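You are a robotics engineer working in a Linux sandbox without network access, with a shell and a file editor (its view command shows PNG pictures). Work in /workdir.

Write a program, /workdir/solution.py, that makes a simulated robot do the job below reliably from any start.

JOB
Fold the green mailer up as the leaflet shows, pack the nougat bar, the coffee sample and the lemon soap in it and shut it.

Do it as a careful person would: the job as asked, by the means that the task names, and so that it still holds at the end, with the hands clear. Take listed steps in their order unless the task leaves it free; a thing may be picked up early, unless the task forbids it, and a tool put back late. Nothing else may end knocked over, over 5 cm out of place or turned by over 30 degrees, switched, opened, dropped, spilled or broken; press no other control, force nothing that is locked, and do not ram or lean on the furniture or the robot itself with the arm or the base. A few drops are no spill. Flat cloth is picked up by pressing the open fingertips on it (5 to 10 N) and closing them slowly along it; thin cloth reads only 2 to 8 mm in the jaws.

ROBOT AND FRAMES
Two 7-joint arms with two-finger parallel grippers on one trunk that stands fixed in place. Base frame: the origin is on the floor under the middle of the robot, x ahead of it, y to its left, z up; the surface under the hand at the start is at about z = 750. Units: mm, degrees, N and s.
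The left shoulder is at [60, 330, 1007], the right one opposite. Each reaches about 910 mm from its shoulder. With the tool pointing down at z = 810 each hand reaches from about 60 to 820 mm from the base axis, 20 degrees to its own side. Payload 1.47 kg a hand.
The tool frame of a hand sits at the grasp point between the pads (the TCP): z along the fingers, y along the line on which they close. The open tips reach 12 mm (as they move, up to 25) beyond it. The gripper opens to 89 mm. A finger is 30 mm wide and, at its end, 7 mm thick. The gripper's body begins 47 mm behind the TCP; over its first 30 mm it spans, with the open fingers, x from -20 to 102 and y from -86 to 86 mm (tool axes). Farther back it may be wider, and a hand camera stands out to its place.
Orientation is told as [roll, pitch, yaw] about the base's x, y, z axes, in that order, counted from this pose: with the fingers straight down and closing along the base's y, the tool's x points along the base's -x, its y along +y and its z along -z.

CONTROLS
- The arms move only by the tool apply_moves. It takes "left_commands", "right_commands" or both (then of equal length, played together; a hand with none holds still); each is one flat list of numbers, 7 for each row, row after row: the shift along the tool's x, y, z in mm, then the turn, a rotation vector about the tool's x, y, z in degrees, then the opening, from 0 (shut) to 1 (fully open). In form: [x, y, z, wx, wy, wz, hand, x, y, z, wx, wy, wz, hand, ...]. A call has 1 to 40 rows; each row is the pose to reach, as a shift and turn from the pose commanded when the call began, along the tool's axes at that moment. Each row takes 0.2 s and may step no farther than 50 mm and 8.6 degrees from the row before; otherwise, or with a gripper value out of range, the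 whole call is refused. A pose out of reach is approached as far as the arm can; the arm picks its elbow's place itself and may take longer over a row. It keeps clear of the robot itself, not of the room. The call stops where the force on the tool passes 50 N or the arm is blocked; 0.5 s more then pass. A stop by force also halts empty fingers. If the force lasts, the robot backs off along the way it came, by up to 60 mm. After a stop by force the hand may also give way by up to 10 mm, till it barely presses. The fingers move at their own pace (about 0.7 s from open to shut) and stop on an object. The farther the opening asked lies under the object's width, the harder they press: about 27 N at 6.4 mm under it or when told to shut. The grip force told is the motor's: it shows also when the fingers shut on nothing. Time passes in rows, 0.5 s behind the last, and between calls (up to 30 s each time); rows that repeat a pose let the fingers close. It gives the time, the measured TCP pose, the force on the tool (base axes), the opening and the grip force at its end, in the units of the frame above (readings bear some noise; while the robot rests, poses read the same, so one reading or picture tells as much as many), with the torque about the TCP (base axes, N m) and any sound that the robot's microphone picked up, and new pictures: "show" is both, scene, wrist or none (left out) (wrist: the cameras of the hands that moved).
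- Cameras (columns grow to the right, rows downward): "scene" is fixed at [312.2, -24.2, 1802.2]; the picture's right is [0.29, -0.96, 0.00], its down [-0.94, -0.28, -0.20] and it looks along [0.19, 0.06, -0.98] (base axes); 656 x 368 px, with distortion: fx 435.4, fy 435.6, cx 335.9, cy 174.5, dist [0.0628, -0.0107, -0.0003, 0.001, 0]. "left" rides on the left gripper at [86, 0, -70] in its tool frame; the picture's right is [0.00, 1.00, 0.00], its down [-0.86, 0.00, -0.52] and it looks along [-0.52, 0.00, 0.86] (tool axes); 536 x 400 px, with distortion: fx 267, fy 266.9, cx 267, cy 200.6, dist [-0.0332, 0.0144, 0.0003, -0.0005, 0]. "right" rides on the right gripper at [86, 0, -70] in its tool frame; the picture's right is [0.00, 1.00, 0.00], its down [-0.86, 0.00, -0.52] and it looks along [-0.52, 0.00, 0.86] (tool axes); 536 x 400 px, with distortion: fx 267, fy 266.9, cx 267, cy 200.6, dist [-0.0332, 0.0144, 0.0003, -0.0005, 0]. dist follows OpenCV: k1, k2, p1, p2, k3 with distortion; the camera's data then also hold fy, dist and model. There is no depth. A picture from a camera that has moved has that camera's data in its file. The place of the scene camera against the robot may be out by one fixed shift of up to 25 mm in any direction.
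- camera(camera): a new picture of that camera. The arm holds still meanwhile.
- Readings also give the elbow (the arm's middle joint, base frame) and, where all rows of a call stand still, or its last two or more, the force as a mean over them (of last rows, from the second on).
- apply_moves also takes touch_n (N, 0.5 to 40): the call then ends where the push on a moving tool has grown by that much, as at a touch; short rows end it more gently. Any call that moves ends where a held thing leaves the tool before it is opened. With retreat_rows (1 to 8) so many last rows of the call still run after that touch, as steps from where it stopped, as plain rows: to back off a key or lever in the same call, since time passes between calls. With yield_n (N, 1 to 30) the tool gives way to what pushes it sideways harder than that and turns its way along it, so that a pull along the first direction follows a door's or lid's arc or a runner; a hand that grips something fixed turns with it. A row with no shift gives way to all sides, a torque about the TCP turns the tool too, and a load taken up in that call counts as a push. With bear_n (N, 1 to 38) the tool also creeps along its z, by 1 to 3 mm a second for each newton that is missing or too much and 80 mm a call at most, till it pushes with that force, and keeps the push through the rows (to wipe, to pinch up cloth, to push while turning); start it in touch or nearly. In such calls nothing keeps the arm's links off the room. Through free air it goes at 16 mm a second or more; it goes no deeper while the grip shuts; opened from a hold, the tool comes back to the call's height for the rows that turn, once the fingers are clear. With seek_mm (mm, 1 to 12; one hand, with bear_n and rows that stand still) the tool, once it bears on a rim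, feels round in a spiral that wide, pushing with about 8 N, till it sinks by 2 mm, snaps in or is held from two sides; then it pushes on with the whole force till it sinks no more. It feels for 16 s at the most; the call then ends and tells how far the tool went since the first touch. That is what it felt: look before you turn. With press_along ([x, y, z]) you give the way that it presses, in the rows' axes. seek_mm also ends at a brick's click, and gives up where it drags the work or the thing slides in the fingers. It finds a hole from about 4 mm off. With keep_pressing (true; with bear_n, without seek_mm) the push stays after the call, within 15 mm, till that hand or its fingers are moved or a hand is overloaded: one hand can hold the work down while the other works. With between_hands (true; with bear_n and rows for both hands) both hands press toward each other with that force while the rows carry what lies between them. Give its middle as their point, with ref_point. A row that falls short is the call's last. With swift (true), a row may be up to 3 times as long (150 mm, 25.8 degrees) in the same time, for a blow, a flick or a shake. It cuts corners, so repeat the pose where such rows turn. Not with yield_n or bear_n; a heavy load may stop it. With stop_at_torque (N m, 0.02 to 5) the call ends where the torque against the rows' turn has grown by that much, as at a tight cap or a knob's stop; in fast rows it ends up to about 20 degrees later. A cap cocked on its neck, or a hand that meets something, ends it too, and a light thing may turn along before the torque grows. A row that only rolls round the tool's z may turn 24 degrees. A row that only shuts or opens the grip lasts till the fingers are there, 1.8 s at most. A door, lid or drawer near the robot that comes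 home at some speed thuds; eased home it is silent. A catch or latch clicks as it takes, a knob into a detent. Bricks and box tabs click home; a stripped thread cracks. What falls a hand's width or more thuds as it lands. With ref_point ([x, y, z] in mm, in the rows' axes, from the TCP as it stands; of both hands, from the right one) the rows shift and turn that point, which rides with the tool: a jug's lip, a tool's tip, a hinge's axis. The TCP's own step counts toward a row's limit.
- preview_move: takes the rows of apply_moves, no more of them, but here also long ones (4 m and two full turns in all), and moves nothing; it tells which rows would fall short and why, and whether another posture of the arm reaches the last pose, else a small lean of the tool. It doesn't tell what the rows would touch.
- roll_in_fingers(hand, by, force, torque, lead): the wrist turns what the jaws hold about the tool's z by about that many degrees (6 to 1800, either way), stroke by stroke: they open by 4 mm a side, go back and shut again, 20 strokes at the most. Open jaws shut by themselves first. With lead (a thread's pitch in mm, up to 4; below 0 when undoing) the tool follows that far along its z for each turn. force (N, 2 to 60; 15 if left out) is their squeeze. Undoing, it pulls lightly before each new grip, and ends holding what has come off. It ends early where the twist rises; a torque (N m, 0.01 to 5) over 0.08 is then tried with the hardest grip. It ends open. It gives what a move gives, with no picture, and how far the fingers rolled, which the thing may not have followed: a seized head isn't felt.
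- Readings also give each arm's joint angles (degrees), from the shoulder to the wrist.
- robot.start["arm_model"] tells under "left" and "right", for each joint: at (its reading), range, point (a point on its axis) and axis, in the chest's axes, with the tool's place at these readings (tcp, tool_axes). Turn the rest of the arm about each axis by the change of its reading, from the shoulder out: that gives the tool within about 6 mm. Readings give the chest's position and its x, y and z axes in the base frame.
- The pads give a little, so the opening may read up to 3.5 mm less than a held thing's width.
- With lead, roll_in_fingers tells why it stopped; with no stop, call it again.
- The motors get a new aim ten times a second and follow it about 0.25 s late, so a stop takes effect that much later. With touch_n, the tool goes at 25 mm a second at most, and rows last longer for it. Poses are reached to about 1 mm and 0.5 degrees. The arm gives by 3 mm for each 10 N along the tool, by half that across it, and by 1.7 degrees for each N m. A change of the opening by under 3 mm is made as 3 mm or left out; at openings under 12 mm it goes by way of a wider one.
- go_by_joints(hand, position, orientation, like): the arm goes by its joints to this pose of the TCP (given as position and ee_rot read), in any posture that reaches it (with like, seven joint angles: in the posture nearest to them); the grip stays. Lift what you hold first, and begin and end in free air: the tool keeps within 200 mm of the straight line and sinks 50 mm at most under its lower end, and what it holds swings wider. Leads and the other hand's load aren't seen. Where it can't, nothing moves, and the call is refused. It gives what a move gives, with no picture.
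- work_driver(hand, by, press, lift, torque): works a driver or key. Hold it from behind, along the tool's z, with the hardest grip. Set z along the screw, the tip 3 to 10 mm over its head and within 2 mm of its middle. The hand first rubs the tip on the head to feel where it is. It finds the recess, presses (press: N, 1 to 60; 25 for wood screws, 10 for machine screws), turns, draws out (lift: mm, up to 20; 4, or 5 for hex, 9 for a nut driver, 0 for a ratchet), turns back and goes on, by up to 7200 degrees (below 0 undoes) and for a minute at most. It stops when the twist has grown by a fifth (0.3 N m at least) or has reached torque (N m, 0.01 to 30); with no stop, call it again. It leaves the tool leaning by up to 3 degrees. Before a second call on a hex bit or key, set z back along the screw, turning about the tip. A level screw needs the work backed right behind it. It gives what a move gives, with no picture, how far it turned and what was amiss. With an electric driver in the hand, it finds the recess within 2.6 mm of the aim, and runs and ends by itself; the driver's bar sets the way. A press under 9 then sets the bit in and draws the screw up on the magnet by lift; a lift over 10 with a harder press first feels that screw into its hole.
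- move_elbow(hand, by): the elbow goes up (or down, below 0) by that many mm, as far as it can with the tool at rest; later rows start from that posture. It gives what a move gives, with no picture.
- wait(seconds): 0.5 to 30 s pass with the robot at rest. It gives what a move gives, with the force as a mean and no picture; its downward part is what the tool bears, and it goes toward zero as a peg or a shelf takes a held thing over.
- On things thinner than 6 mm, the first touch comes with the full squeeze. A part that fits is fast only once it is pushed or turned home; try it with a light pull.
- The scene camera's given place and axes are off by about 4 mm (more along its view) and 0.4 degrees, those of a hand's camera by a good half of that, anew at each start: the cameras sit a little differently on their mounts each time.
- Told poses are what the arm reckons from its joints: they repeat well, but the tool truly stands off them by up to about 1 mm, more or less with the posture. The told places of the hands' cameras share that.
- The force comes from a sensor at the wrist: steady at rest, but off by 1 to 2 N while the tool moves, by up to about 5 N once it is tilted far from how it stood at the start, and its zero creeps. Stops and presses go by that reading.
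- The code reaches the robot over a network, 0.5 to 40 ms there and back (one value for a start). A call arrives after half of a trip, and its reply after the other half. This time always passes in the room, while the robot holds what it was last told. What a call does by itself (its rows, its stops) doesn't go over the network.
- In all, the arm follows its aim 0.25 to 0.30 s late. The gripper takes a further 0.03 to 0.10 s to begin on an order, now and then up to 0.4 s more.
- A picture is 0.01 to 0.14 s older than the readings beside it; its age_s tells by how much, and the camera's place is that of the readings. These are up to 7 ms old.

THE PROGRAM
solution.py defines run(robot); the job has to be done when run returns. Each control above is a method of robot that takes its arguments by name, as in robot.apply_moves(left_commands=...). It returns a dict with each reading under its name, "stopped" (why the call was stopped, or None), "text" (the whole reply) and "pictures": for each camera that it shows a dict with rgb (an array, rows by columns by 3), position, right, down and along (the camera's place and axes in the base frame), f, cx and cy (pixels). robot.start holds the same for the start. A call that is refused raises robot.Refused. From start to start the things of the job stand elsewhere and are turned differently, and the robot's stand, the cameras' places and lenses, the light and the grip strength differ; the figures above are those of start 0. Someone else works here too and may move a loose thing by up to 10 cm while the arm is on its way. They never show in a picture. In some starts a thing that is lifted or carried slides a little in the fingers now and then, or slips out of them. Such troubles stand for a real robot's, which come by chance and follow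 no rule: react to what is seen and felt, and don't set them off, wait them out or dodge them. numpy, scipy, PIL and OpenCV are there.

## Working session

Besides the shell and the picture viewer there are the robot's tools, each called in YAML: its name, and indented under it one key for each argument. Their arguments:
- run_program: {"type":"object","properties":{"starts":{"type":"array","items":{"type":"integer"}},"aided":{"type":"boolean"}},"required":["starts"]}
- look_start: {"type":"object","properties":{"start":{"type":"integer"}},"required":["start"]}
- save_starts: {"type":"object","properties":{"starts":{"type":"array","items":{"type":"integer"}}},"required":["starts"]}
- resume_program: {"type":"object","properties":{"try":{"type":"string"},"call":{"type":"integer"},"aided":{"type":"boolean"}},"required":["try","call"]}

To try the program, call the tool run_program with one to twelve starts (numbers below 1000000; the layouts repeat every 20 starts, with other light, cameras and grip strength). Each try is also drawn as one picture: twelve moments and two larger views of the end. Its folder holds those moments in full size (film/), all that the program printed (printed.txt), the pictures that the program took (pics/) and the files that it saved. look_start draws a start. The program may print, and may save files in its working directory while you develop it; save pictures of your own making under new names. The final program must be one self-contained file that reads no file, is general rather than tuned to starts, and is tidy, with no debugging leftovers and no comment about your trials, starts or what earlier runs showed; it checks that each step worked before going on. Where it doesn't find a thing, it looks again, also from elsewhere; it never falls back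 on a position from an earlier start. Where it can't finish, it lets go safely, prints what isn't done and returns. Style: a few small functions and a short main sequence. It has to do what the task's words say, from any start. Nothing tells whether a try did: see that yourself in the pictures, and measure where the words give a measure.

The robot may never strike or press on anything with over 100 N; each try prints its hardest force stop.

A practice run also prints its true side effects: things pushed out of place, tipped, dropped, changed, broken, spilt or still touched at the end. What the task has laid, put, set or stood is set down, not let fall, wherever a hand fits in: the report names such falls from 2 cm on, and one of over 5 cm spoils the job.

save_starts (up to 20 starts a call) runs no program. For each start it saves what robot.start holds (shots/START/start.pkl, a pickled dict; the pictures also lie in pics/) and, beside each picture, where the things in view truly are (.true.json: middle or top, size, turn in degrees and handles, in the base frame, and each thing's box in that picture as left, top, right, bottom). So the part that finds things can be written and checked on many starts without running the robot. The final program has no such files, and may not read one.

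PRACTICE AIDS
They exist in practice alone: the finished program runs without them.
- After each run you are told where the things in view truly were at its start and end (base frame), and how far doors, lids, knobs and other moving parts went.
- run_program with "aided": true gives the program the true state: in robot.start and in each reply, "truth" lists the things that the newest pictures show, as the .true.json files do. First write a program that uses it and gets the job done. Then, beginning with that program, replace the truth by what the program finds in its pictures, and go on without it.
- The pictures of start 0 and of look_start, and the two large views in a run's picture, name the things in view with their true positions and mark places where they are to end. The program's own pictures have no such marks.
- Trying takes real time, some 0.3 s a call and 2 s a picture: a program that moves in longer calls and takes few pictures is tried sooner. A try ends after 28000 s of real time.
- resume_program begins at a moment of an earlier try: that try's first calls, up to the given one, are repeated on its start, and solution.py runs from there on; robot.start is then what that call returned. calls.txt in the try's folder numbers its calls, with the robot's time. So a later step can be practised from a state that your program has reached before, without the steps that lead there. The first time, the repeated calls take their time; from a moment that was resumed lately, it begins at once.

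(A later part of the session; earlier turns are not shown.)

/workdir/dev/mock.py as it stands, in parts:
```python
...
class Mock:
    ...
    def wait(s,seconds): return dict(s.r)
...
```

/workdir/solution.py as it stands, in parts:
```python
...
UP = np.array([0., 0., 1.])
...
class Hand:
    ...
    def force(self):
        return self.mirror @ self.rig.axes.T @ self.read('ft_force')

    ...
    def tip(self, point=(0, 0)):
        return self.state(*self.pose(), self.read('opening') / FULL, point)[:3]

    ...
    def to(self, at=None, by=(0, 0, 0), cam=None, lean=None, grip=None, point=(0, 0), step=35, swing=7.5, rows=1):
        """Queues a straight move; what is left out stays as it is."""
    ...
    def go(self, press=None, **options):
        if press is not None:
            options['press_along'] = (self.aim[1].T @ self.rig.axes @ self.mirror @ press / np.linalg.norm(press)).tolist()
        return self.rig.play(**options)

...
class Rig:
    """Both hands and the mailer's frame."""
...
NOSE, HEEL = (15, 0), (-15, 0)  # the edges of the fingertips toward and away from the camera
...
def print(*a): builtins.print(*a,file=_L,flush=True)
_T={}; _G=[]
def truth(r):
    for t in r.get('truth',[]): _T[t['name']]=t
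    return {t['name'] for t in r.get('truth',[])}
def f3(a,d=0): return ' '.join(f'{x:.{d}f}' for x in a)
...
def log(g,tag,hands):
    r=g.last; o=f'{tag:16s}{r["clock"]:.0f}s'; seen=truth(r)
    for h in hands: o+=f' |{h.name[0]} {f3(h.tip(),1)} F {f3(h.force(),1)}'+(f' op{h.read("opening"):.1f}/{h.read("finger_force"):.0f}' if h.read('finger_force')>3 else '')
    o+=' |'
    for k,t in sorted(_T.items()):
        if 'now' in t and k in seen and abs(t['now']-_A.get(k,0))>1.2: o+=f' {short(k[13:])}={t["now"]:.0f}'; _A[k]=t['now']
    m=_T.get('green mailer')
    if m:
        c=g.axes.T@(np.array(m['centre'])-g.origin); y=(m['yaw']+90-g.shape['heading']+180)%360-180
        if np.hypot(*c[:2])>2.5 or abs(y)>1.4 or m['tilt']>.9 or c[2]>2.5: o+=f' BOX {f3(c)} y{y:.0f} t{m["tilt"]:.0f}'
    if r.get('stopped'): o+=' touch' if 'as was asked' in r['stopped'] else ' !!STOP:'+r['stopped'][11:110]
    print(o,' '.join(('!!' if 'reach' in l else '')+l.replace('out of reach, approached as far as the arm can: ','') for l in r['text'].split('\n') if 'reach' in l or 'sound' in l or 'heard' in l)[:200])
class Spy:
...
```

```bash
cd /workdir; awk '/== 4/,0' runs/074_start13/log.txt | grep "^close_side\|^lock_side\|^prev\|^clear\|^rest\|^SEE" | sed 's/!!STOP:row/!!/; s/the commanded.*//' | cut -c1-200 | tail -28; grep "^lift_edge\|^scoop" runs/074_start7/log.txt | head -8 | cut -c1-120; grep -n " 14[0-9]\.\| 15[01]\." runs/074_start15/calls.txt | cut -c1-80
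```

```text
SEE lr n375 r0.132 at 367 166 0.5 err -1.7 0.0 0.5 f=93(88) b=84(88) l=-26(-31)
SEE lr n382 r0.134 at 368 166 0.4 err -1.3 0.2 0.4 f=92(88) b=84(88) l=-26(-31)
clear_hands     401s |l 215.1 -20.7 290.5 F 0.3 0.0 0.0 | BOX 10 -2 1 y-2 t0 
clear_hands     402s |l 215.1 -20.7 290.5 F 0.1 0.2 0.0 | BOX 10 -2 1 y-2 t0 
rest            403s |l 227.4 78.1 289.7 F 0.2 0.1 0.0 | BOX 10 -2 1 y-2 t0 
clear_hands     409s |r 215.0 -20.7 289.9 F 0.4 0.3 -0.3 | BOX 10 -2 1 y-2 t0 
clear_hands     410s |r 215.1 -20.7 289.9 F 0.5 0.3 -0.4 | BOX 10 -2 1 y-2 t0 
rest            412s |r 449.1 52.6 290.0 F 0.0 0.2 0.2 | BOX 10 -2 1 y-2 t0 
SEE lr n355 r0.144 at 368 166 0.4 err -1.1 -0.1 0.4 f=90(88) b=87(88) l=-29(-31)
SEE lr n330 r0.145 at 368 166 0.3 err -0.7 -0.1 0.3 f=90(88) b=87(88) l=-29(-31)
SEE lr n392 r0.133 at 368 166 0.3 err -1.1 0.0 0.3 f=92(88) b=86(88) l=-28(-31)
SEE lr n377 r0.135 at 368 166 0.3 err -1.1 0.1 0.3 f=91(88) b=84(88) l=-26(-31)
clear_hands     422s |l 214.7 -19.8 290.7 F -0.0 0.3 0.0 | BOX 10 -2 1 y-2 t0 
clear_hands     422s |l 214.5 -19.8 291.7 F 0.3 0.1 -0.4 | BOX 10 -2 1 y-2 t0 
rest            424s |l 227.8 79.7 290.2 F -0.0 0.4 0.0 | BOX 10 -2 1 y-2 t0 
clear_hands     427s |r 214.4 -19.5 288.4 F 0.3 0.2 0.0 | BOX 10 -2 1 y-2 t0 
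clear_hands     428s |r 214.4 -19.5 288.4 F 0.3 0.2 -0.1 | BOX 10 -2 1 y-2 t0 
rest            430s |r 448.3 53.3 290.5 F 0.0 0.4 0.6 | BOX 10 -2 1 y-2 t0 
SEE lr n353 r0.146 at 368 166 0.3 err -1.0 0.1 0.3 f=90(88) b=87(88) l=-29(-31)
SEE lr n352 r0.147 at 368 166 0.2 err -0.8 0.1 0.2 f=90(88) b=87(88) l=-29(-31)
SEE lr n379 r0.131 at 368 166 0.5 err -1.5 0.1 0.5 f=93(88) b=85(88) l=-27(-31)
SEE lr n380 r0.133 at 368 166 0.2 err -0.7 0.4 0.2 f=91(88) b=86(88) l=-27(-31)
clear_hands     440s |r 214.9 -20.7 290.8 F 0.3 0.6 -0.1 | BOX 10 -2 1 y-2 t0 
clear_hands     441s |r 214.9 -20.7 290.8 F 0.3 0.5 -0.3 | BOX 10 -2 1 y-2 t0 
rest            443s |r 448.2 52.3 290.9 F -0.2 0.5 -0.1 | BOX 10 -2 1 y-2 t0 
clear_hands     446s |l 215.9 -20.0 289.9 F 0.1 0.1 -0.4 | BOX 10 -2 1 y-2 t0 
clear_hands     447s |l 215.8 -20.0 289.9 F 0.2 0.3 -0.1 | BOX 10 -2 1 y-2 t0 
rest            448s |l 226.5 78.8 290.2 F 0.0 -0.1 0.0 | BOX 10 -2 1 y-2 t0 
lift_edge       60s |l 46.3 -142.4 6.7 F -0.3 0.1 -0.6 | 
lift_edge       61s |l 46.3 -142.8 0.0 F 0.4 -0.1 -0.1 | touch 
lift_edge       62s |l 46.5 -137.8 0.2 F -0.2 -0.0 -0.4 | 
lift_edge       63s |l 46.2 -133.2 0.0 F -0.4 -0.1 -0.2 | 
lift_edge       65s |l 47.0 -131.2 0.1 F 0.3 -3.5 0.6 | BOX -2 3 1 y-1 t0 
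lift_edge       67s |l 47.4 -129.7 7.8 F 0.3 -2.7 -0.1 | bw=4 BOX -2 4 5 y-1 t4 
lift_edge       69s |l 42.3 -129.3 6.4 F 0.1 -5.8 -0.2 | bw=0 BOX -2 5 2 y-1 t0 
scoop           71s |l 42.7 -125.1 14.0 F -0.4 -7.1 0.2 | bw=5 fw=1 BOX -3 8 6 y-1 t5 
62:62 141.0 s go_by_joints
63:63 143.2 s apply_moves
64:64 145.2 s apply_moves
65:65 146.8 s apply_moves
66:66 148.5 s apply_moves
67:67 150.6 s apply_moves
```

```bash
cd /workdir; for s in 7 17; do awk '/== 10/,/== 12/' runs/074_start$s/log.txt | grep -v "^rest\|^sight\|^clear" | sed 's/!!STOP:row/!!/; s/the commanded.*//' | cut -c1-130 | head -34; done
```

```text
== 10 pack 768.7 coffee sample
ITEM coffee sample left 38 546 483 156 410 -419 767 -102 0
ITEM coffee sample right 44 411 -420 72 410 -419 767 -102 0
ITEM coffee sample left 54 288 492 0 410 -419 767 -102 0
ITEM coffee sample right 69 408 -417 72 410 -419 767 -102 0
ITEM coffee sample right 68 408 -420 84 410 -419 767 -102 0
pick            786s |r 419.7 5.5 32.8 F 0.4 0.4 0.3 | 
pick            788s |r 419.4 7.0 8.1 F 0.4 0.5 1.5 | touch 
pick            790s |r 419.2 5.8 11.3 F 0.2 0.9 0.3 op47.6/8 | 
carry           792s |r 379.8 -0.2 39.6 F 0.4 0.8 0.2 | !! 6 (right hand): the held thing left the tool; 
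pack            794s |r 379.5 -0.5 150.3 F 0.4 0.5 0.2 | 
pack: the coffee sample is not in the tray
ITEM coffee sample left 38 546 483 156 408 -420 767 -96 0
ITEM coffee sample right 44 411 -420 72 408 -420 767 -96 0
ITEM coffee sample left 54 288 492 0 408 -420 767 -96 0
ITEM coffee sample right 69 408 -417 72 408 -420 767 -96 0
ITEM coffee sample right 69 408 -417 84 408 -420 767 -96 0
pick            816s |r 416.9 5.4 33.6 F 0.3 0.6 0.2 | 
pick            818s |r 416.5 6.5 8.1 F 0.2 0.6 1.6 | touch 
pick            820s |r 416.3 6.0 11.5 F 0.5 0.8 0.0 op47.6/8 | 
carry           826s |r 30.5 -1.3 42.7 F 0.4 0.7 0.3 op47.6/9 | 
carry           829s |r 30.7 -1.6 23.1 F 0.2 1.2 0.8 op47.6/9 | touch 
pack            832s |r 30.9 -2.4 149.9 F 0.4 0.7 0.1 | 
packed          833s |r -0.9 -20.1 149.5 F 0.4 0.7 0.2 | 
ITEM coffee sample right 47 408 -33 0 402 -31 780 1 0
== 11 pack 832.7 lemon soap
ITEM lemon soap right 80 501 -435 90 501 -432 767 -93 0
ITEM lemon soap right 86 504 -435 90 501 -432 767 -93 0
ITEM lemon soap right 95 501 -435 87 501 -432 767 -93 0
pick            852s |r 436.2 98.6 35.3 F 0.2 0.8 0.3 | 
pick            855s |r 436.3 99.4 8.2 F 0.4 -0.2 2.0 | touch 
pick            857s |r 436.0 98.9 11.0 F 0.3 0.9 0.4 op44.0/18 | 
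carry           859s |r 363.4 58.1 40.3 F 0.6 1.0 0.8 | !! 8 (right hand): the held thing left the tool; 
pack            862s |r 363.3 57.6 150.8 F 0.5 0.9 0.4 | 
== 10 pack 720.5 coffee sample
ITEM coffee sample right 61 423 -204 9 428 -224 767 -98 0
ITEM coffee sample left 37 459 654 150 428 -224 767 -98 0
ITEM coffee sample right 57 432 -225 84 428 -224 767 -98 0
ITEM coffee sample right 81 429 -225 84 428 -224 767 -98 0
ITEM coffee sample right 84 429 -225 84 428 -224 767 -98 0
pick            740s |r 222.6 26.5 33.6 F 0.5 -0.0 -0.7 | 
pick            742s |r 222.7 26.6 8.1 F 0.9 -0.2 0.4 | touch 
pick            744s |r 222.5 26.8 11.9 F 0.5 0.1 -0.5 op48.0/10 | 
carry           750s |r 30.6 0.6 43.5 F 0.5 0.3 -0.9 op48.0/11 | 
carry           753s |r 31.0 0.3 23.4 F 0.3 0.4 -0.3 op48.0/10 | touch 
pack            756s |r 30.8 0.0 149.9 F 0.7 0.2 -0.8 | 
packed          757s |r -0.8 -20.0 150.3 F 0.4 0.2 -0.4 | 
ITEM coffee sample right 51 408 -33 0 399 -34 780 0 0
== 11 pack 756.9 lemon soap
ITEM lemon soap right 85 519 -231 90 519 -231 767 -89 0
ITEM lemon soap right 91 522 -234 90 519 -231 767 -89 0
ITEM lemon soap right 90 519 -234 90 519 -231 767 -89 0
pick            774s |r 232.1 117.1 34.3 F 0.4 0.2 -0.8 | 
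pick            777s |r 232.1 118.0 8.4 F 0.9 -0.8 0.9 | touch 
pick            779s |r 232.5 117.1 11.2 F 0.9 0.3 -0.5 op44.1/18 | 
carry           782s |r 222.8 34.1 39.4 F 0.6 0.3 -0.5 | !! 11 (right hand): the held thing left the tool; 
pack            784s |r 222.6 33.7 150.1 F 0.7 0.3 -0.8 | 
pack: the lemon soap is not in the tray
ITEM lemon soap right 85 519 -231 90 455 -225 767 -54 0
ITEM lemon soap right 91 522 -234 90 455 -225 767 -54 0
ITEM lemon soap right 81 456 -228 129 455 -225 767 -54 0
ITEM lemon soap right 93 459 -228 129 455 -225 767 -54 0
pick            809s |r 226.5 57.9 33.4 F 0.7 0.5 -0.6 | 
pick            811s |r 226.2 58.2 8.2 F 1.1 0.4 0.0 | touch 
pick            813s |r 226.0 57.9 11.5 F 0.8 0.5 -0.7 op44.1/18 | 
carry           818s |r -33.5 -1.1 43.9 F 0.7 0.4 -1.1 op44.1/18 | 
carry           821s |r -32.8 0.0 23.4 F 0.7 0.6 0.2 op44.1/18 | touch 
pack            824s |r -33.1 -1.0 149.5 F 0.8 0.5 -1.1 | 
```

```bash
cd /workdir; for s in 7 17 13; do awk '/== 2/,/== 6/' runs/074_start$s/log.txt | grep "^fold_ear\|^close_side" | sed 's/|[lr] [^|]*|//; s/!!STOP.*//' | awk '{$1="";$2="";printf "%s;",$0}'; echo; done;  awk '/== 4/,0' runs/074_start13/log.txt | grep "^close_side\|^lock_side\|^prev" | sed 's/!!STOP:row/!!/; s/the commanded.*//' | cut -c1-170 | head -22
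cat > dev/e19.py <<'E'
def run(robot):
    g=Rig(Spy(robot)); _G[:]=[g]; truth(g.last)
    m=_T['green mailer']; h=g.right; d=np.array([0,1,0]); first=(15,1)
    def edge(): return 175*np.sin(np.radians(_T['green mailer back wall']['now']))+57*np.sin(np.radians(_T['green mailer front wall']['now']))
    g.left.unsure=True
    for N,step,H in [(4,2,13),(4,2,7),(4,4,7),(6,2,7),(6,4,7),(6,4,13),(8,4,7),(8,4,13),(6,7,7),(4,2,13),(6,4,7),(10,4,7)]:
        m=_T['green mailer']; g.shape.update(x=m['centre'][0],y=m['centre'][1],heading=m['yaw']+90)
        h.to((70.4,-123,30),cam=97,lean=(0,0),grip=.5,point=first).to((70.4,-123,6),point=first).go()
        h.to(by=(0,0,-11),step=2).go(touch_n=2)
        for _ in range(12):
            if h.force()@d>-2.5 and h.tip(first)[1]<-103: h.to(rows=3).go(press=d,bear_n=4)
        if N>4: h.to(rows=3).go(press=d,bear_n=N)
        a=h.tip(first); f=h.force()
        h.to(by=H*UP,lean=(-12.5*H/13,0),point=first,step=step,swing=1.5*step).go(press=d,bear_n=N)
        b=h.tip(first); e=edge(); f2=h.force(); g.last=robot.wait(seconds=1); truth(g.last)
        print('EXP',N,step,H,'from',f3(a,1),'F',f3(f,1),'to',f3(b,1),'F',f3(f2,1),'edge %.1f -> %.1f'%(e,edge()))
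        h.to(by=(0,-15,0)).to(by=(0,0,20)).go()
E
dev/M; cat dev/e19.py >> solution.py
```

```text
  fw=89 rfe=132 row=0;  fw=86 rfe=156;  fw=82 rfe=82;  bw=82 fw=86 rbe=142 rfe=110;  fw=93 rbe=155 rfe=119;  rbe=82 rfe=82;  fw=89 lfe=134;  fw=86 lfe=158;  fw=82 lfe=82;  bw=78 fw=85 lbe=142;  bw=75 lbe=155;  bw=69 lbe=80;  rbe=83 rfe=87 riw=56 row=74 rwt=10;  rbe=89 rfe=90 riw=110 row=90 rwt=20;  lbe=88 lfe=88 liw=57 low=75 lwt=8;  lbe=90 lfe=90 liw=136 low=90 lwt=21;  liw=135 lwt=26;
  fw=86 lfe=133;  fw=82 lfe=155;  fw=74 lfe=80;  bw=82 fw=79 lbe=148 lfe=116;  fw=88 lbe=159 lfe=83;  lbe=86 lfe=80;  fw=85 rfe=131;  fw=83 rfe=153;  fw=73 rfe=79;  bw=77 fw=77 rbe=146 rfe=109;  fw=84 rbe=158 rfe=82;  bw=73 rbe=82 rfe=79;  fw=82 lfe=87 liw=54 low=76 lwt=7;  bw=75 lbe=89 lfe=90 liw=114 low=90 lwt=29;  rbe=87 riw=57 row=63 rwt=10;  rbe=90 rfe=90 riw=137 row=90 rwt=19;  riw=135 rwt=25;
  fw=89 lfe=131 low=0;  fw=87 lfe=156;  fw=82 lfe=81;  bw=81 fw=89 lbe=147 lfe=116;  fw=93 lbe=158 lfe=122;  lbe=83 lfe=81;  fw=88 rfe=131;  fw=86 rfe=155;  fw=81 rfe=80;  bw=78 fw=85 rbe=143;  bw=75 rbe=157;  bw=73 rbe=83;  lfe=87 liw=60 low=74 lwt=8;  bw=74 lbe=89 lfe=90 liw=114 low=90 lwt=28;
preview every row is in reach
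close_side      330s |l 120.1 16.0 59.4 F 2.0 0.2 1.7 | lfe=87 liw=60 low=74 lwt=8 
close_side      335s |l 79.4 16.6 36.5 F -10.3 -14.6 40.5 op34.8/23 | bw=74 lbe=89 lfe=90 liw=114 low=90 lwt=28 
lock_side       338s |l 82.5 17.4 35.8 F -8.3 -4.0 16.4 op34.0/27 | bw=75 liw=113 lwt=31 BOX -5 0 1 y-0 t0 
lock_side       341s |l 85.3 17.6 35.8 F -5.9 -0.8 8.2 op30.0/24 | bw=77 liw=115 lwt=33 BOX -5 0 1 y-0 t0 
lock_side       342s |l 86.2 17.5 35.9 F -2.7 -0.3 8.2 op27.9/23 | lwt=35 BOX -6 0 1 y-0 t0 
lock_side       345s |l 86.3 16.4 25.6 F -2.5 -0.9 11.2 op27.6/5 | bw=79 lwt=42 BOX -6 0 1 y-0 t0 
lock_side       349s |l 94.9 16.4 22.0 F 8.3 4.0 6.3 op10.1/20 | bw=81 liw=123 lwt=56 BOX -6 0 1 y-0 t0 
lock_side       350s |l 95.2 16.3 21.7 F 4.3 3.9 6.9 op9.1/18 | liw=121 lwt=58 BOX -6 0 1 y-0 t0 
lock_side       352s |l 93.6 14.8 18.2 F 1.8 -2.3 2.6 | liw=119 lwt=57 BOX -6 0 1 y-0 t0 !!left hand row 5 (row 5: the arm would meet the robot's body; short by 0.0 mm an
lock_side       355s |l 93.7 14.8 16.0 F -1.3 -4.2 21.0 | bw=83 liw=103 lwt=70 BOX -6 0 1 y-0 t0 
lock_side       356s |l 94.0 14.7 15.4 F -1.6 -5.1 30.7 | liw=101 lwt=72 BOX -6 0 1 y-0 t0 
lock_side       359s |l 94.7 15.3 16.2 F 1.5 -0.9 17.4 | BOX -6 0 1 y-0 t0 
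lock_side       360s |l 94.6 15.5 16.8 F 0.7 0.1 10.8 | BOX -6 0 1 y-0 t0 !!left hand row 1 (row 1: the arm would meet the robot's body; short by 0.0 mm and 0.0 degrees)
lock_side       364s |l 95.4 15.9 17.2 F 1.2 -7.5 14.4 op9.7/28 | liw=112 lwt=69 BOX -6 0 1 y-0 t0 
lock_side       365s |l 95.5 16.0 17.2 F 0.1 -6.8 14.4 op9.1/28 | BOX -6 0 1 y-0 t0 
lock_side       369s |l 95.7 15.4 13.8 F -0.4 -4.8 26.8 | bw=88 fw=88 liw=92 lwt=89 BOX -6 1 1 y-0 t0 heard: click, click
lock_side       370s |l 96.2 15.5 13.0 F -1.3 -5.5 31.2 | liw=88 lwt=93 BOX -6 1 1 y-0 t0 
lock_side       372s |l 89.3 19.5 15.1 F 20.3 -7.6 18.2 | BOX -5 1 1 y-1 t0 !!left hand row 2 (row 2: the arm would meet the robot's body; short by 3.0 mm and 0.0 degrees
lock_side       372s |l 78.2 18.9 13.5 F 0.8 -2.2 5.2 | liw=86 BOX 13 -4 1 y-3 t0 !! 1 (left hand): the force on the tool passed its limit at 96 N (the readings are from 
```

resume_program:
  try: "runs/074_start15"
  call: 66
  aided: true

```text
start 15: the program ran to its end; ended at 264 s after 93 calls; force stops 1, the hardest at 50 N; side effects: sample box back is still touched; picture: runs/075_start15/film.png
truly, at the start (base frame, mm): green mailer middle [402.0, -50.0, 751.0], turned 20.0 degrees; nougat bar middle [509.0, 295.0, 767.0], turned -108.0 degrees; green mailer inside top [400.0, -46.0, 753.0], turned 20.0 degrees; coffee sample middle [440.0, -307.0, 767.0], turned -155.0 degrees; lemon soap middle [485.0, -388.0, 767.0], turned -146.0 degrees; green mailer right back ear middle [480.0, 72.0, 751.0], turned to 0.0 degrees (shut 90.0, open 0.0); green mailer right lid wing middle [437.0, 151.0, 751.0], turned to 0.0 degrees (shut 90.0, open 0.0); green mailer back wall middle [371.0, 33.0, 751.0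], turned to -0.0 degrees (shut 90.0, open 0.0); green mailer lid middle [341.0, 114.0, 751.0], turned to -0.0 degrees (shut 90.0, open 0.0); green mailer right outer wall middle [517.0, -7.0, 751.0], turned to -0.0 degrees (shut 90.0, open 0.0); green mailer right wall top middle [547.0, 4.0, 751.0], turned to 0.0 degrees (shut 90.0, open 0.0); green mailer right inner wall middle [577.0, 15.0, 751.0], turned to 0.0 degrees (shut 90.0, open 0.0); green mailer tuck flap middle [312.0, 191.0, 751.0], turned to -0.0 degrees (shut 90.0, open 0.0); left sample board middle [509.0, 295.0, 754.0], turned -111.0 degrees; green mailer right front ear middle [541.0, -91.0, 751.0], turned to -0.0 degrees (shut 90.0, open 0.0); right sample board middle [462.0, -347.0, 754.0], turned -151.0 degrees
truly, at the end (base frame, mm): green mailer middle [351.0, 5.0, 751.0], turned -89.0 degrees; nougat bar middle [509.0, 295.0, 767.0], turned -108.0 degrees; green mailer inside top [355.0, 6.0, 753.0], turned -89.0 degrees; coffee sample middle [440.0, -307.0, 767.0], turned -155.0 degrees; lemon soap middle [485.0, -388.0, 767.0], turned -146.0 degrees; green mailer back wall middle [439.0, 8.0, 751.0], turned to -0.0 degrees (shut 90.0, open 0.0); green mailer lid middle [525.0, 10.0, 752.0], turned to 0.1 degrees (shut 90.0, open 0.0); green mailer front wall middle [263.0, 3.0, 752.0], turned to 0.6 degrees (shut 90.0, open 0.0); green mailer right front ear middle [267.0, -113.0, 752.0], turned to 0.1 degrees (shut 90.0, open 0.0); green mailer left back ear middle [435.0, 124.0, 752.0], turned to 0.2 degrees (shut 90.0, open 0.0); green mailer right back ear middle [440.0, -108.0, 752.0], turned to 0.1 degrees (shut 90.0, open 0.0); green mailer right lid wing middle [529.0,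 -93.0, 752.0], turned to 0.2 degrees (shut 90.0, open 0.0); green mailer left outer wall middle [348.0, 128.0, 752.0], turned to 0.0 degrees (shut 90.0, open 0.0); green mailer right outer wall middle [354.0, -117.0, 752.0], turned to 0.0 degrees (shut 90.0, open 0.0); green mailer tuck flap middle [608.0, 12.0, 752.0], turned to -0.0 degrees (shut 90.0, open 0.0); green mailer left front ear middle [261.0, 119.0, 752.0], turned to 0.1 degrees (shut 90.0, open 0.0)
truly, parts that move: green mailer right back ear turns from 90 (shut) to 0 (open) degrees: 0 at the start, 0 to 0.1 on the way, 0.1 at the end; green mailer right lid wing turns from 90 (shut) to 0 (open) degrees: 0 at the start, 0 to 0.2 on the way, 0.2 at the end; green mailer back wall turns from 90 (shut) to 0 (open) degrees: -0 at the start, -0 to 3.8 on the way, -0 at the end; green mailer lid turns from 90 (shut) to 0 (open) degrees: -0 at the start, -0 to 0.1 on the way, 0.1 at the end; green mailer right outer wall turns from 90 (shut) to 0 (open) degrees: -0 at the start, -0 to -0 on the way, 0 at the end; green mailer right wall top turns from 90 (shut) to 0 (open) degrees: 0 at the start, 0 to 0.2 on the way, 0.2 at the end; green mailer right inner wall turns from 90 (shut) to 0 (open) degrees: 0 at the start, 0 to 0 on the way, -0 at the end; green mailer tuck flap turns from 90 (shut) to 0 (open) degrees: -0 at the start, -0 to -0 on the way, -0 at the end
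```

```bash
cd /workdir; grep "^EXP" runs/075_start15/log.txt; cat runs/075_start15/printed.txt | tail -3
```

```text
EXP 4 2 13 from 71.2 -116.5 -0.7 F -0.4 -3.1 0.0 to 70.7 -115.2 11.9 F 0.8 -2.9 -0.1 edge 11.4 -> 11.4
EXP 4 2 7 from 70.1 -117.2 -0.6 F -0.6 -3.0 0.7 to 70.2 -117.0 6.3 F -0.2 -4.6 -0.1 edge 6.7 -> 6.7
EXP 4 4 7 from 70.3 -117.7 -0.3 F -0.0 -3.7 1.4 to 70.6 -117.6 6.0 F -0.9 -3.7 -0.4 edge 6.3 -> 6.3
EXP 6 2 7 from 70.2 -117.6 -0.5 F -0.1 -6.6 2.8 to 71.0 -116.7 5.5 F -0.2 -4.9 -0.2 edge 5.8 -> 5.8
EXP 6 4 7 from 70.1 -116.6 -0.3 F -0.7 -4.9 1.1 to 70.6 -116.3 5.4 F -0.4 -5.2 -0.1 edge 6.0 -> 6.0
EXP 6 4 13 from 70.8 -117.2 -0.3 F 0.1 -5.8 1.9 to 70.9 -116.5 11.9 F 0.1 -4.7 -0.2 edge 11.9 -> 11.9
EXP 8 4 7 from 70.0 -118.2 -0.5 F 1.0 -9.1 5.0 to 71.0 -117.7 5.3 F 0.6 -6.2 1.8 edge 6.4 -> 6.4
EXP 8 4 13 from 70.3 -117.3 -0.3 F -0.3 -7.0 3.5 to 70.9 -116.7 11.7 F 0.4 -6.1 -0.3 edge 11.8 -> 11.8
EXP 6 7 7 from 70.3 -118.1 -0.1 F 0.5 -5.8 2.5 to 70.6 -117.7 6.2 F -0.8 -5.1 -0.3 edge 6.6 -> 6.6
EXP 4 2 13 from 70.9 -117.9 -0.4 F 0.1 -5.0 2.3 to 71.3 -117.3 12.4 F -0.2 -5.2 -0.3 edge 12.5 -> 12.5
EXP 6 4 7 from 70.2 -117.9 -0.4 F 1.0 -6.2 2.6 to 70.4 -117.2 5.7 F -0.6 -5.3 -0.6 edge 6.9 -> 6.9
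EXP 10 4 7 from 70.5 -117.0 -0.4 F -0.8 -9.4 3.6 to 72.0 -115.9 5.5 F 1.8 -6.3 1.5 edge 6.7 -> 6.7
```

```bash
cd /workdir; cat > dev/e19.py <<'E'
def run(robot):
    g=Rig(Spy(robot)); _G[:]=[g]; truth(g.last)
    h=g.right; d=np.array([0,1,0]); first,second=(15,1),(15,-1)
    def edge(): return 175*np.sin(np.radians(_T['green mailer back wall']['now']))+57*np.sin(np.radians(_T['green mailer front wall']['now']))
    for i in range(18):
        N,lean=[(4,0),(6.5,0),(6,13)][i%3]; err=(0,1.5,-1.5)[i//3%3]
        m=_T['green mailer']; g.shape.update(x=m['centre'][0],y=m['centre'][1],heading=m['yaw']+90); cam=90+err
        h.to((70.4,-123,30),cam=cam+7,lean=(0,0),grip=.5,point=first).to((70.4,-123,6),point=first).go()
        h.to(by=(0,0,-11),step=2).go(touch_n=2)
        for _ in range(12):
            if h.force()@d>-2.5 and h.tip(first)[1]<-103: h.to(rows=3).go(press=d,bear_n=4)
        if N>4: h.to(rows=2).go(press=d,bear_n=N)
        o=[]
        def note(): o.append('%.0f/%.0f'%(edge(),-h.force()[1]))
        h.to(by=13*UP,lean=(-12.5,0),point=first,step=2 if N==4 else 3,swing=3)
        if lean: h.to(by=7*UP,lean=(-12.5,-lean),point=first,step=3,swing=3)
        h.go(press=d,bear_n=N); note()
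        h.to(cam=cam-2.5,point=first,swing=2).to(cam=cam-7,point=second,swing=2).go(press=d,bear_n=N); note()
        h.to(by=(0,4,15)if not lean else(0,2,8),lean=(-12.5,-25),point=second,step=2,swing=3).go(press=d,bear_n=4); note()
        h.to(by=(0,2,5),cam=90,lean=(0,-45),point=second,swing=3).go(); note()
        print('EXP',N,lean,err,*o,f3(h.tip(NOSE)),'x %.1f'%_T['green mailer']['centre'][0])
        h.to(by=(0,-35,0),step=10).to(by=(0,0,20)).go()
E
dev/M; cat dev/e19.py >> solution.py
```

```text
(no output)
```

resume_program:
  try: "runs/074_start15"
  call: 66
  aided: true

```text
start 15: the program crashed; ended at 287 s after 86 calls; force stops 0; side effects: sample box back is still touched; picture: runs/076_start15/film.png
truly, at the start (base frame, mm): green mailer middle [402.0, -50.0, 751.0], turned 20.0 degrees; nougat bar middle [509.0, 295.0, 767.0], turned -108.0 degrees; green mailer inside top [400.0, -46.0, 753.0], turned 20.0 degrees; coffee sample middle [440.0, -307.0, 767.0], turned -155.0 degrees; lemon soap middle [485.0, -388.0, 767.0], turned -146.0 degrees; green mailer right back ear middle [480.0, 72.0, 751.0], turned to 0.0 degrees (shut 90.0, open 0.0); green mailer right lid wing middle [437.0, 151.0, 751.0], turned to 0.0 degrees (shut 90.0, open 0.0); green mailer back wall middle [371.0, 33.0, 751.0], turned to -0.0 degrees (shut 90.0, open 0.0); green mailer lid middle [341.0, 114.0, 751.0], turned to -0.0 degrees (shut 90.0, open 0.0); green mailer right outer wall middle [517.0, -7.0, 751.0], turned to -0.0 degrees (shut 90.0, open 0.0); green mailer right wall top middle [547.0, 4.0, 751.0], turned to 0.0 degrees (shut 90.0, open 0.0); green mailer right inner wall middle [577.0, 15.0, 751.0], turned to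 0.0 degrees (shut 90.0, open 0.0); green mailer tuck flap middle [312.0, 191.0, 751.0], turned to -0.0 degrees (shut 90.0, open 0.0); left sample board middle [509.0, 295.0, 754.0], turned -111.0 degrees; green mailer right front ear middle [541.0, -91.0, 751.0], turned to -0.0 degrees (shut 90.0, open 0.0); right sample board middle [462.0, -347.0, 754.0], turned -151.0 degrees
truly, at the end (base frame, mm): green mailer middle [352.0, 5.0, 751.0], turned -89.0 degrees; nougat bar middle [509.0, 295.0, 767.0], turned -108.0 degrees; green mailer inside top [356.0, 5.0, 753.0], turned -89.0 degrees; coffee sample middle [440.0, -307.0, 767.0], turned -155.0 degrees; lemon soap middle [485.0, -388.0, 767.0], turned -146.0 degrees; green mailer back wall middle [440.0, 7.0, 751.0], turned to -0.0 degrees (shut 90.0, open 0.0); green mailer lid middle [527.0, 10.0, 752.0], turned to 0.2 degrees (shut 90.0, open 0.0); green mailer front wall middle [265.0, 3.0, 752.0], turned to 0.7 degrees (shut 90.0, open 0.0); green mailer right front ear middle [268.0, -113.0, 752.0], turned to -0.0 degrees (shut 90.0, open 0.0); green mailer left back ear middle [436.0, 123.0, 752.0], turned to 0.2 degrees (shut 90.0, open 0.0); green mailer right back ear middle [442.0, -109.0, 752.0], turned to 0.1 degrees (shut 90.0, open 0.0); green mailer left lid wing middle [525.0, 113.0, 752.0], turned to 0.3 degrees (shut 90.0, open 0.0); green mailer right lid wing middle [530.0, -94.0, 752.0], turned to 0.2 degrees (shut 90.0, open 0.0); green mailer left outer wall middle [349.0, 128.0, 751.0], turned to 0.0 degrees (shut 90.0, open 0.0); green mailer right outer wall middle [355.0, -117.0, 752.0], turned to 0.0 degrees (shut 90.0, open 0.0); green mailer tuck flap middle [609.0, 12.0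, 752.0], turned to -0.0 degrees (shut 90.0, open 0.0)
truly, parts that move: green mailer right back ear turns from 90 (shut) to 0 (open) degrees: 0 at the start, 0 to 0.1 on the way, 0.1 at the end; green mailer right lid wing turns from 90 (shut) to 0 (open) degrees: 0 at the start, 0 to 0.2 on the way, 0.2 at the end; green mailer back wall turns from 90 (shut) to 0 (open) degrees: -0 at the start, -0 to 9 on the way, -0 at the end; green mailer lid turns from 90 (shut) to 0 (open) degrees: -0 at the start, -0 to 0.3 on the way, 0.2 at the end; green mailer right outer wall turns from 90 (shut) to 0 (open) degrees: -0 at the start, -0 to 0.1 on the way, 0 at the end; green mailer right wall top turns from 90 (shut) to 0 (open) degrees: 0 at the start, 0 to 0.2 on the way, 0.2 at the end; green mailer right inner wall turns from 90 (shut) to 0 (open) degrees: 0 at the start, 0 to 0 on the way, 0 at the end; green mailer tuck flap turns from 90 (shut) to 0 (open) degrees: -0 at the start, -0 to -0 on the way, -0 at the end
Traceback (most recent call last):
  File "solution.py", line 1114, in run
    h.to(by=(0,-35,0),step=10).to(by=(0,0,20)).go()
    ~~~~~~~~~~~~~~~~~~~~~~~~~~~~~~~~~~~~~~~~~~~~~^^
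  File "solution.py", line 121, in go
    return self.rig.play(**options)
           ~~~~~~~~~~~~~^^^^^^^^^^^
  File "solution.py", line 200, in play
    raise Failed('a move is out of reach')
<run_path>.Failed: a move is out of reach
```

```bash
cd /workdir; grep "^EXP" runs/076_start15/log.txt | sort -k2,3; cat runs/076_start15/printed.txt | tail -3
```

```text
EXP 4 0 -1.5 12/3 0/5 15/6 19/6 46 -114 22 x 353.0
EXP 4 0 0 12/4 10/6 25/6 28/2 47 -105 22 x 349.0
EXP 4 0 1.5 13/3 12/4 26/5 29/1 46 -107 22 x 351.0
EXP 6 13 0 19/8 20/7 28/4 28/1 46 -107 22 x 350.0
EXP 6 13 1.5 19/8 20/6 27/4 29/3 47 -107 22 x 351.0
EXP 6.5 0 0 12/5 13/8 27/4 30/1 46 -105 23 x 350.0
EXP 6.5 0 1.5 13/5 12/8 27/4 29/1 47 -106 22 x 351.0
  File "solution.py", line 200, in play
    raise Failed('a move is out of reach')
<run_path>.Failed: a move is out of reach
```

```bash
cd /workdir; grep '!!' runs/076_start15/log.txt | head -3 | cut -c1-250; sed -i 's/N,lean=\[(4,0),(6.5,0),(6,13)\]\[i%3\]; err=(0,1.5,-1.5)\[i\/\/3%3\]/N,lean=[(6.5,0),(6,13)][i%2]; err=(-1.5,-3,3,-1.5,-3)[i\/\/2%5]/; s/h.to(by=(0,-35,0),step=10).to(by=(0,0,20)).go()/h.to(by=(0,-22,6),lean=(0,-10),point=NOSE,step=5).to(by=(0,-5,20)).go()/; s/range(18)/range(16)/' dev/e19.py; dev/M; cat dev/e19.py >> solution.py
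```

```text
run             266s |r 46.2 -138.9 10.6 F -0.2 -0.5 0.7 | bw=-0 fw=1 !!right hand row 3 (row 3: joint 1, 2 at its end (1 is at the shoulder); short by 10.0 mm and 0.0 degrees)
run             266s |r 47.9 -142.4 9.4 F -0.7 -0.4 -0.1 | !!right hand row 2 (row 2: joint 1, 2 at its end (1 is at the shoulder); short by 7.0 mm and 0.0 degrees)
run             267s |r 48.5 -143.5 9.5 F -0.6 -0.1 0.1 | !!right hand row 2 (row 2: joint 1, 2 at its end (1 is at the shoulder); short by 4.0 mm and 0.0 degrees)
```

resume_program:
  try: "runs/074_start15"
  call: 66
  aided: true

```text
start 15: the program ran to its end; ended at 409 s after 160 calls; force stops 0; side effects: sample box back is still touched; picture: runs/077_start15/film.png
truly, at the start (base frame, mm): green mailer middle [402.0, -50.0, 751.0], turned 20.0 degrees; nougat bar middle [509.0, 295.0, 767.0], turned -108.0 degrees; green mailer inside top [400.0, -46.0, 753.0], turned 20.0 degrees; coffee sample middle [440.0, -307.0, 767.0], turned -155.0 degrees; lemon soap middle [485.0, -388.0, 767.0], turned -146.0 degrees; green mailer right back ear middle [480.0, 72.0, 751.0], turned to 0.0 degrees (shut 90.0, open 0.0); green mailer right lid wing middle [437.0, 151.0, 751.0], turned to 0.0 degrees (shut 90.0, open 0.0); green mailer back wall middle [371.0, 33.0, 751.0], turned to -0.0 degrees (shut 90.0, open 0.0); green mailer lid middle [341.0, 114.0, 751.0], turned to -0.0 degrees (shut 90.0, open 0.0); green mailer right outer wall middle [517.0, -7.0, 751.0], turned to -0.0 degrees (shut 90.0, open 0.0); green mailer right wall top middle [547.0, 4.0, 751.0], turned to 0.0 degrees (shut 90.0, open 0.0); green mailer right inner wall middle [577.0, 15.0, 751.0], turned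 to 0.0 degrees (shut 90.0, open 0.0); green mailer tuck flap middle [312.0, 191.0, 751.0], turned to -0.0 degrees (shut 90.0, open 0.0); left sample board middle [509.0, 295.0, 754.0], turned -111.0 degrees; green mailer right front ear middle [541.0, -91.0, 751.0], turned to -0.0 degrees (shut 90.0, open 0.0); right sample board middle [462.0, -347.0, 754.0], turned -151.0 degrees
truly, at the end (base frame, mm): green mailer middle [353.0, 4.0, 752.0], turned -88.0 degrees; nougat bar middle [509.0, 295.0, 767.0], turned -108.0 degrees; green mailer inside top [357.0, 4.0, 753.0], turned -88.0 degrees; coffee sample middle [440.0, -307.0, 767.0], turned -155.0 degrees; lemon soap middle [485.0, -388.0, 767.0], turned -146.0 degrees; green mailer back wall middle [441.0, 7.0, 751.0], turned to 0.0 degrees (shut 90.0, open 0.0); green mailer lid middle [528.0, 10.0, 752.0], turned to 0.2 degrees (shut 90.0, open 0.0); green mailer front wall middle [265.0, 1.0, 752.0], turned to 0.9 degrees (shut 90.0, open 0.0); green mailer left back ear middle [436.0, 123.0, 752.0], turned to 0.3 degrees (shut 90.0, open 0.0); green mailer right front ear middle [270.0, -115.0, 752.0], turned to -0.1 degrees (shut 90.0, open 0.0); green mailer right back ear middle [443.0, -109.0, 752.0], turned to 0.2 degrees (shut 90.0, open 0.0); green mailer left lid wing middle [526.0, 113.0, 752.0], turned to 0.3 degrees (shut 90.0, open 0.0); green mailer right lid wing middle [532.0, -94.0, 752.0], turned to 0.3 degrees (shut 90.0, open 0.0); green mailer left outer wall middle [349.0, 127.0, 752.0], turned to 0.1 degrees (shut 90.0, open 0.0); green mailer right outer wall middle [357.0, -118.0, 752.0], turned to 0.1 degrees (shut 90.0, open 0.0); green mailer tuck flap middle [610.0, 12.0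, 752.0], turned to -0.0 degrees (shut 90.0, open 0.0)
truly, parts that move: green mailer right back ear turns from 90 (shut) to 0 (open) degrees: 0 at the start, 0 to 0.2 on the way, 0.2 at the end; green mailer right lid wing turns from 90 (shut) to 0 (open) degrees: 0 at the start, 0 to 0.3 on the way, 0.3 at the end; green mailer back wall turns from 90 (shut) to 0 (open) degrees: -0 at the start, -0.1 to 9.3 on the way, 0 at the end; green mailer lid turns from 90 (shut) to 0 (open) degrees: -0 at the start, -0 to 0.3 on the way, 0.2 at the end; green mailer right outer wall turns from 90 (shut) to 0 (open) degrees: -0 at the start, -0 to 0.1 on the way, 0.1 at the end; green mailer right wall top turns from 90 (shut) to 0 (open) degrees: 0 at the start, 0 to 0.2 on the way, 0.2 at the end; green mailer right inner wall turns from 90 (shut) to 0 (open) degrees: 0 at the start, 0 to 0 on the way, 0 at the end; green mailer tuck flap turns from 90 (shut) to 0 (open) degrees: -0 at the start, -0 to -0 on the way, -0 at the end
```

```bash
cd /workdir; grep "^EXP" runs/077_start15/log.txt | sort -k2,3; cat runs/077_start15/printed.txt | tail -1
```

```text
EXP 6 13 -1.5 19/7 20/7 28/4 30/1 47 -106 23 x 353.0
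EXP 6 13 -1.5 20/7 20/8 28/4 30/1 46 -105 23 x 351.0
EXP 6 13 -1.5 21/7 21/9 28/4 30/1 46 -106 23 x 354.0
EXP 6 13 -3 20/6 22/8 30/4 30/1 46 -105 23 x 353.0
EXP 6 13 -3 20/7 21/9 29/3 30/1 47 -107 23 x 354.0
EXP 6 13 -3 20/8 21/7 29/3 31/2 46 -106 24 x 354.0
EXP 6 13 3 20/7 20/4 27/4 30/2 47 -107 22 x 354.0
EXP 6 13 3 21/6 20/4 28/5 29/2 46 -107 22 x 353.0
EXP 6.5 0 -1.5 11/4 12/9 26/5 29/1 47 -102 22 x 350.0
EXP 6.5 0 -1.5 13/5 13/8 27/3 29/1 46 -107 22 x 354.0
EXP 6.5 0 -1.5 13/5 13/9 28/5 30/2 46 -106 23 x 353.0
EXP 6.5 0 -3 12/4 13/8 27/5 29/2 46 -105 22 x 352.0
EXP 6.5 0 -3 13/6 13/9 28/4 29/1 46 -106 22 x 353.0
EXP 6.5 0 -3 14/5 13/9 27/3 30/1 45 -106 23 x 354.0
EXP 6.5 0 3 13/5 13/6 27/5 30/2 47 -106 22 x 353.0
EXP 6.5 0 3 13/6 13/6 27/4 30/2 47 -107 23 x 354.0
```

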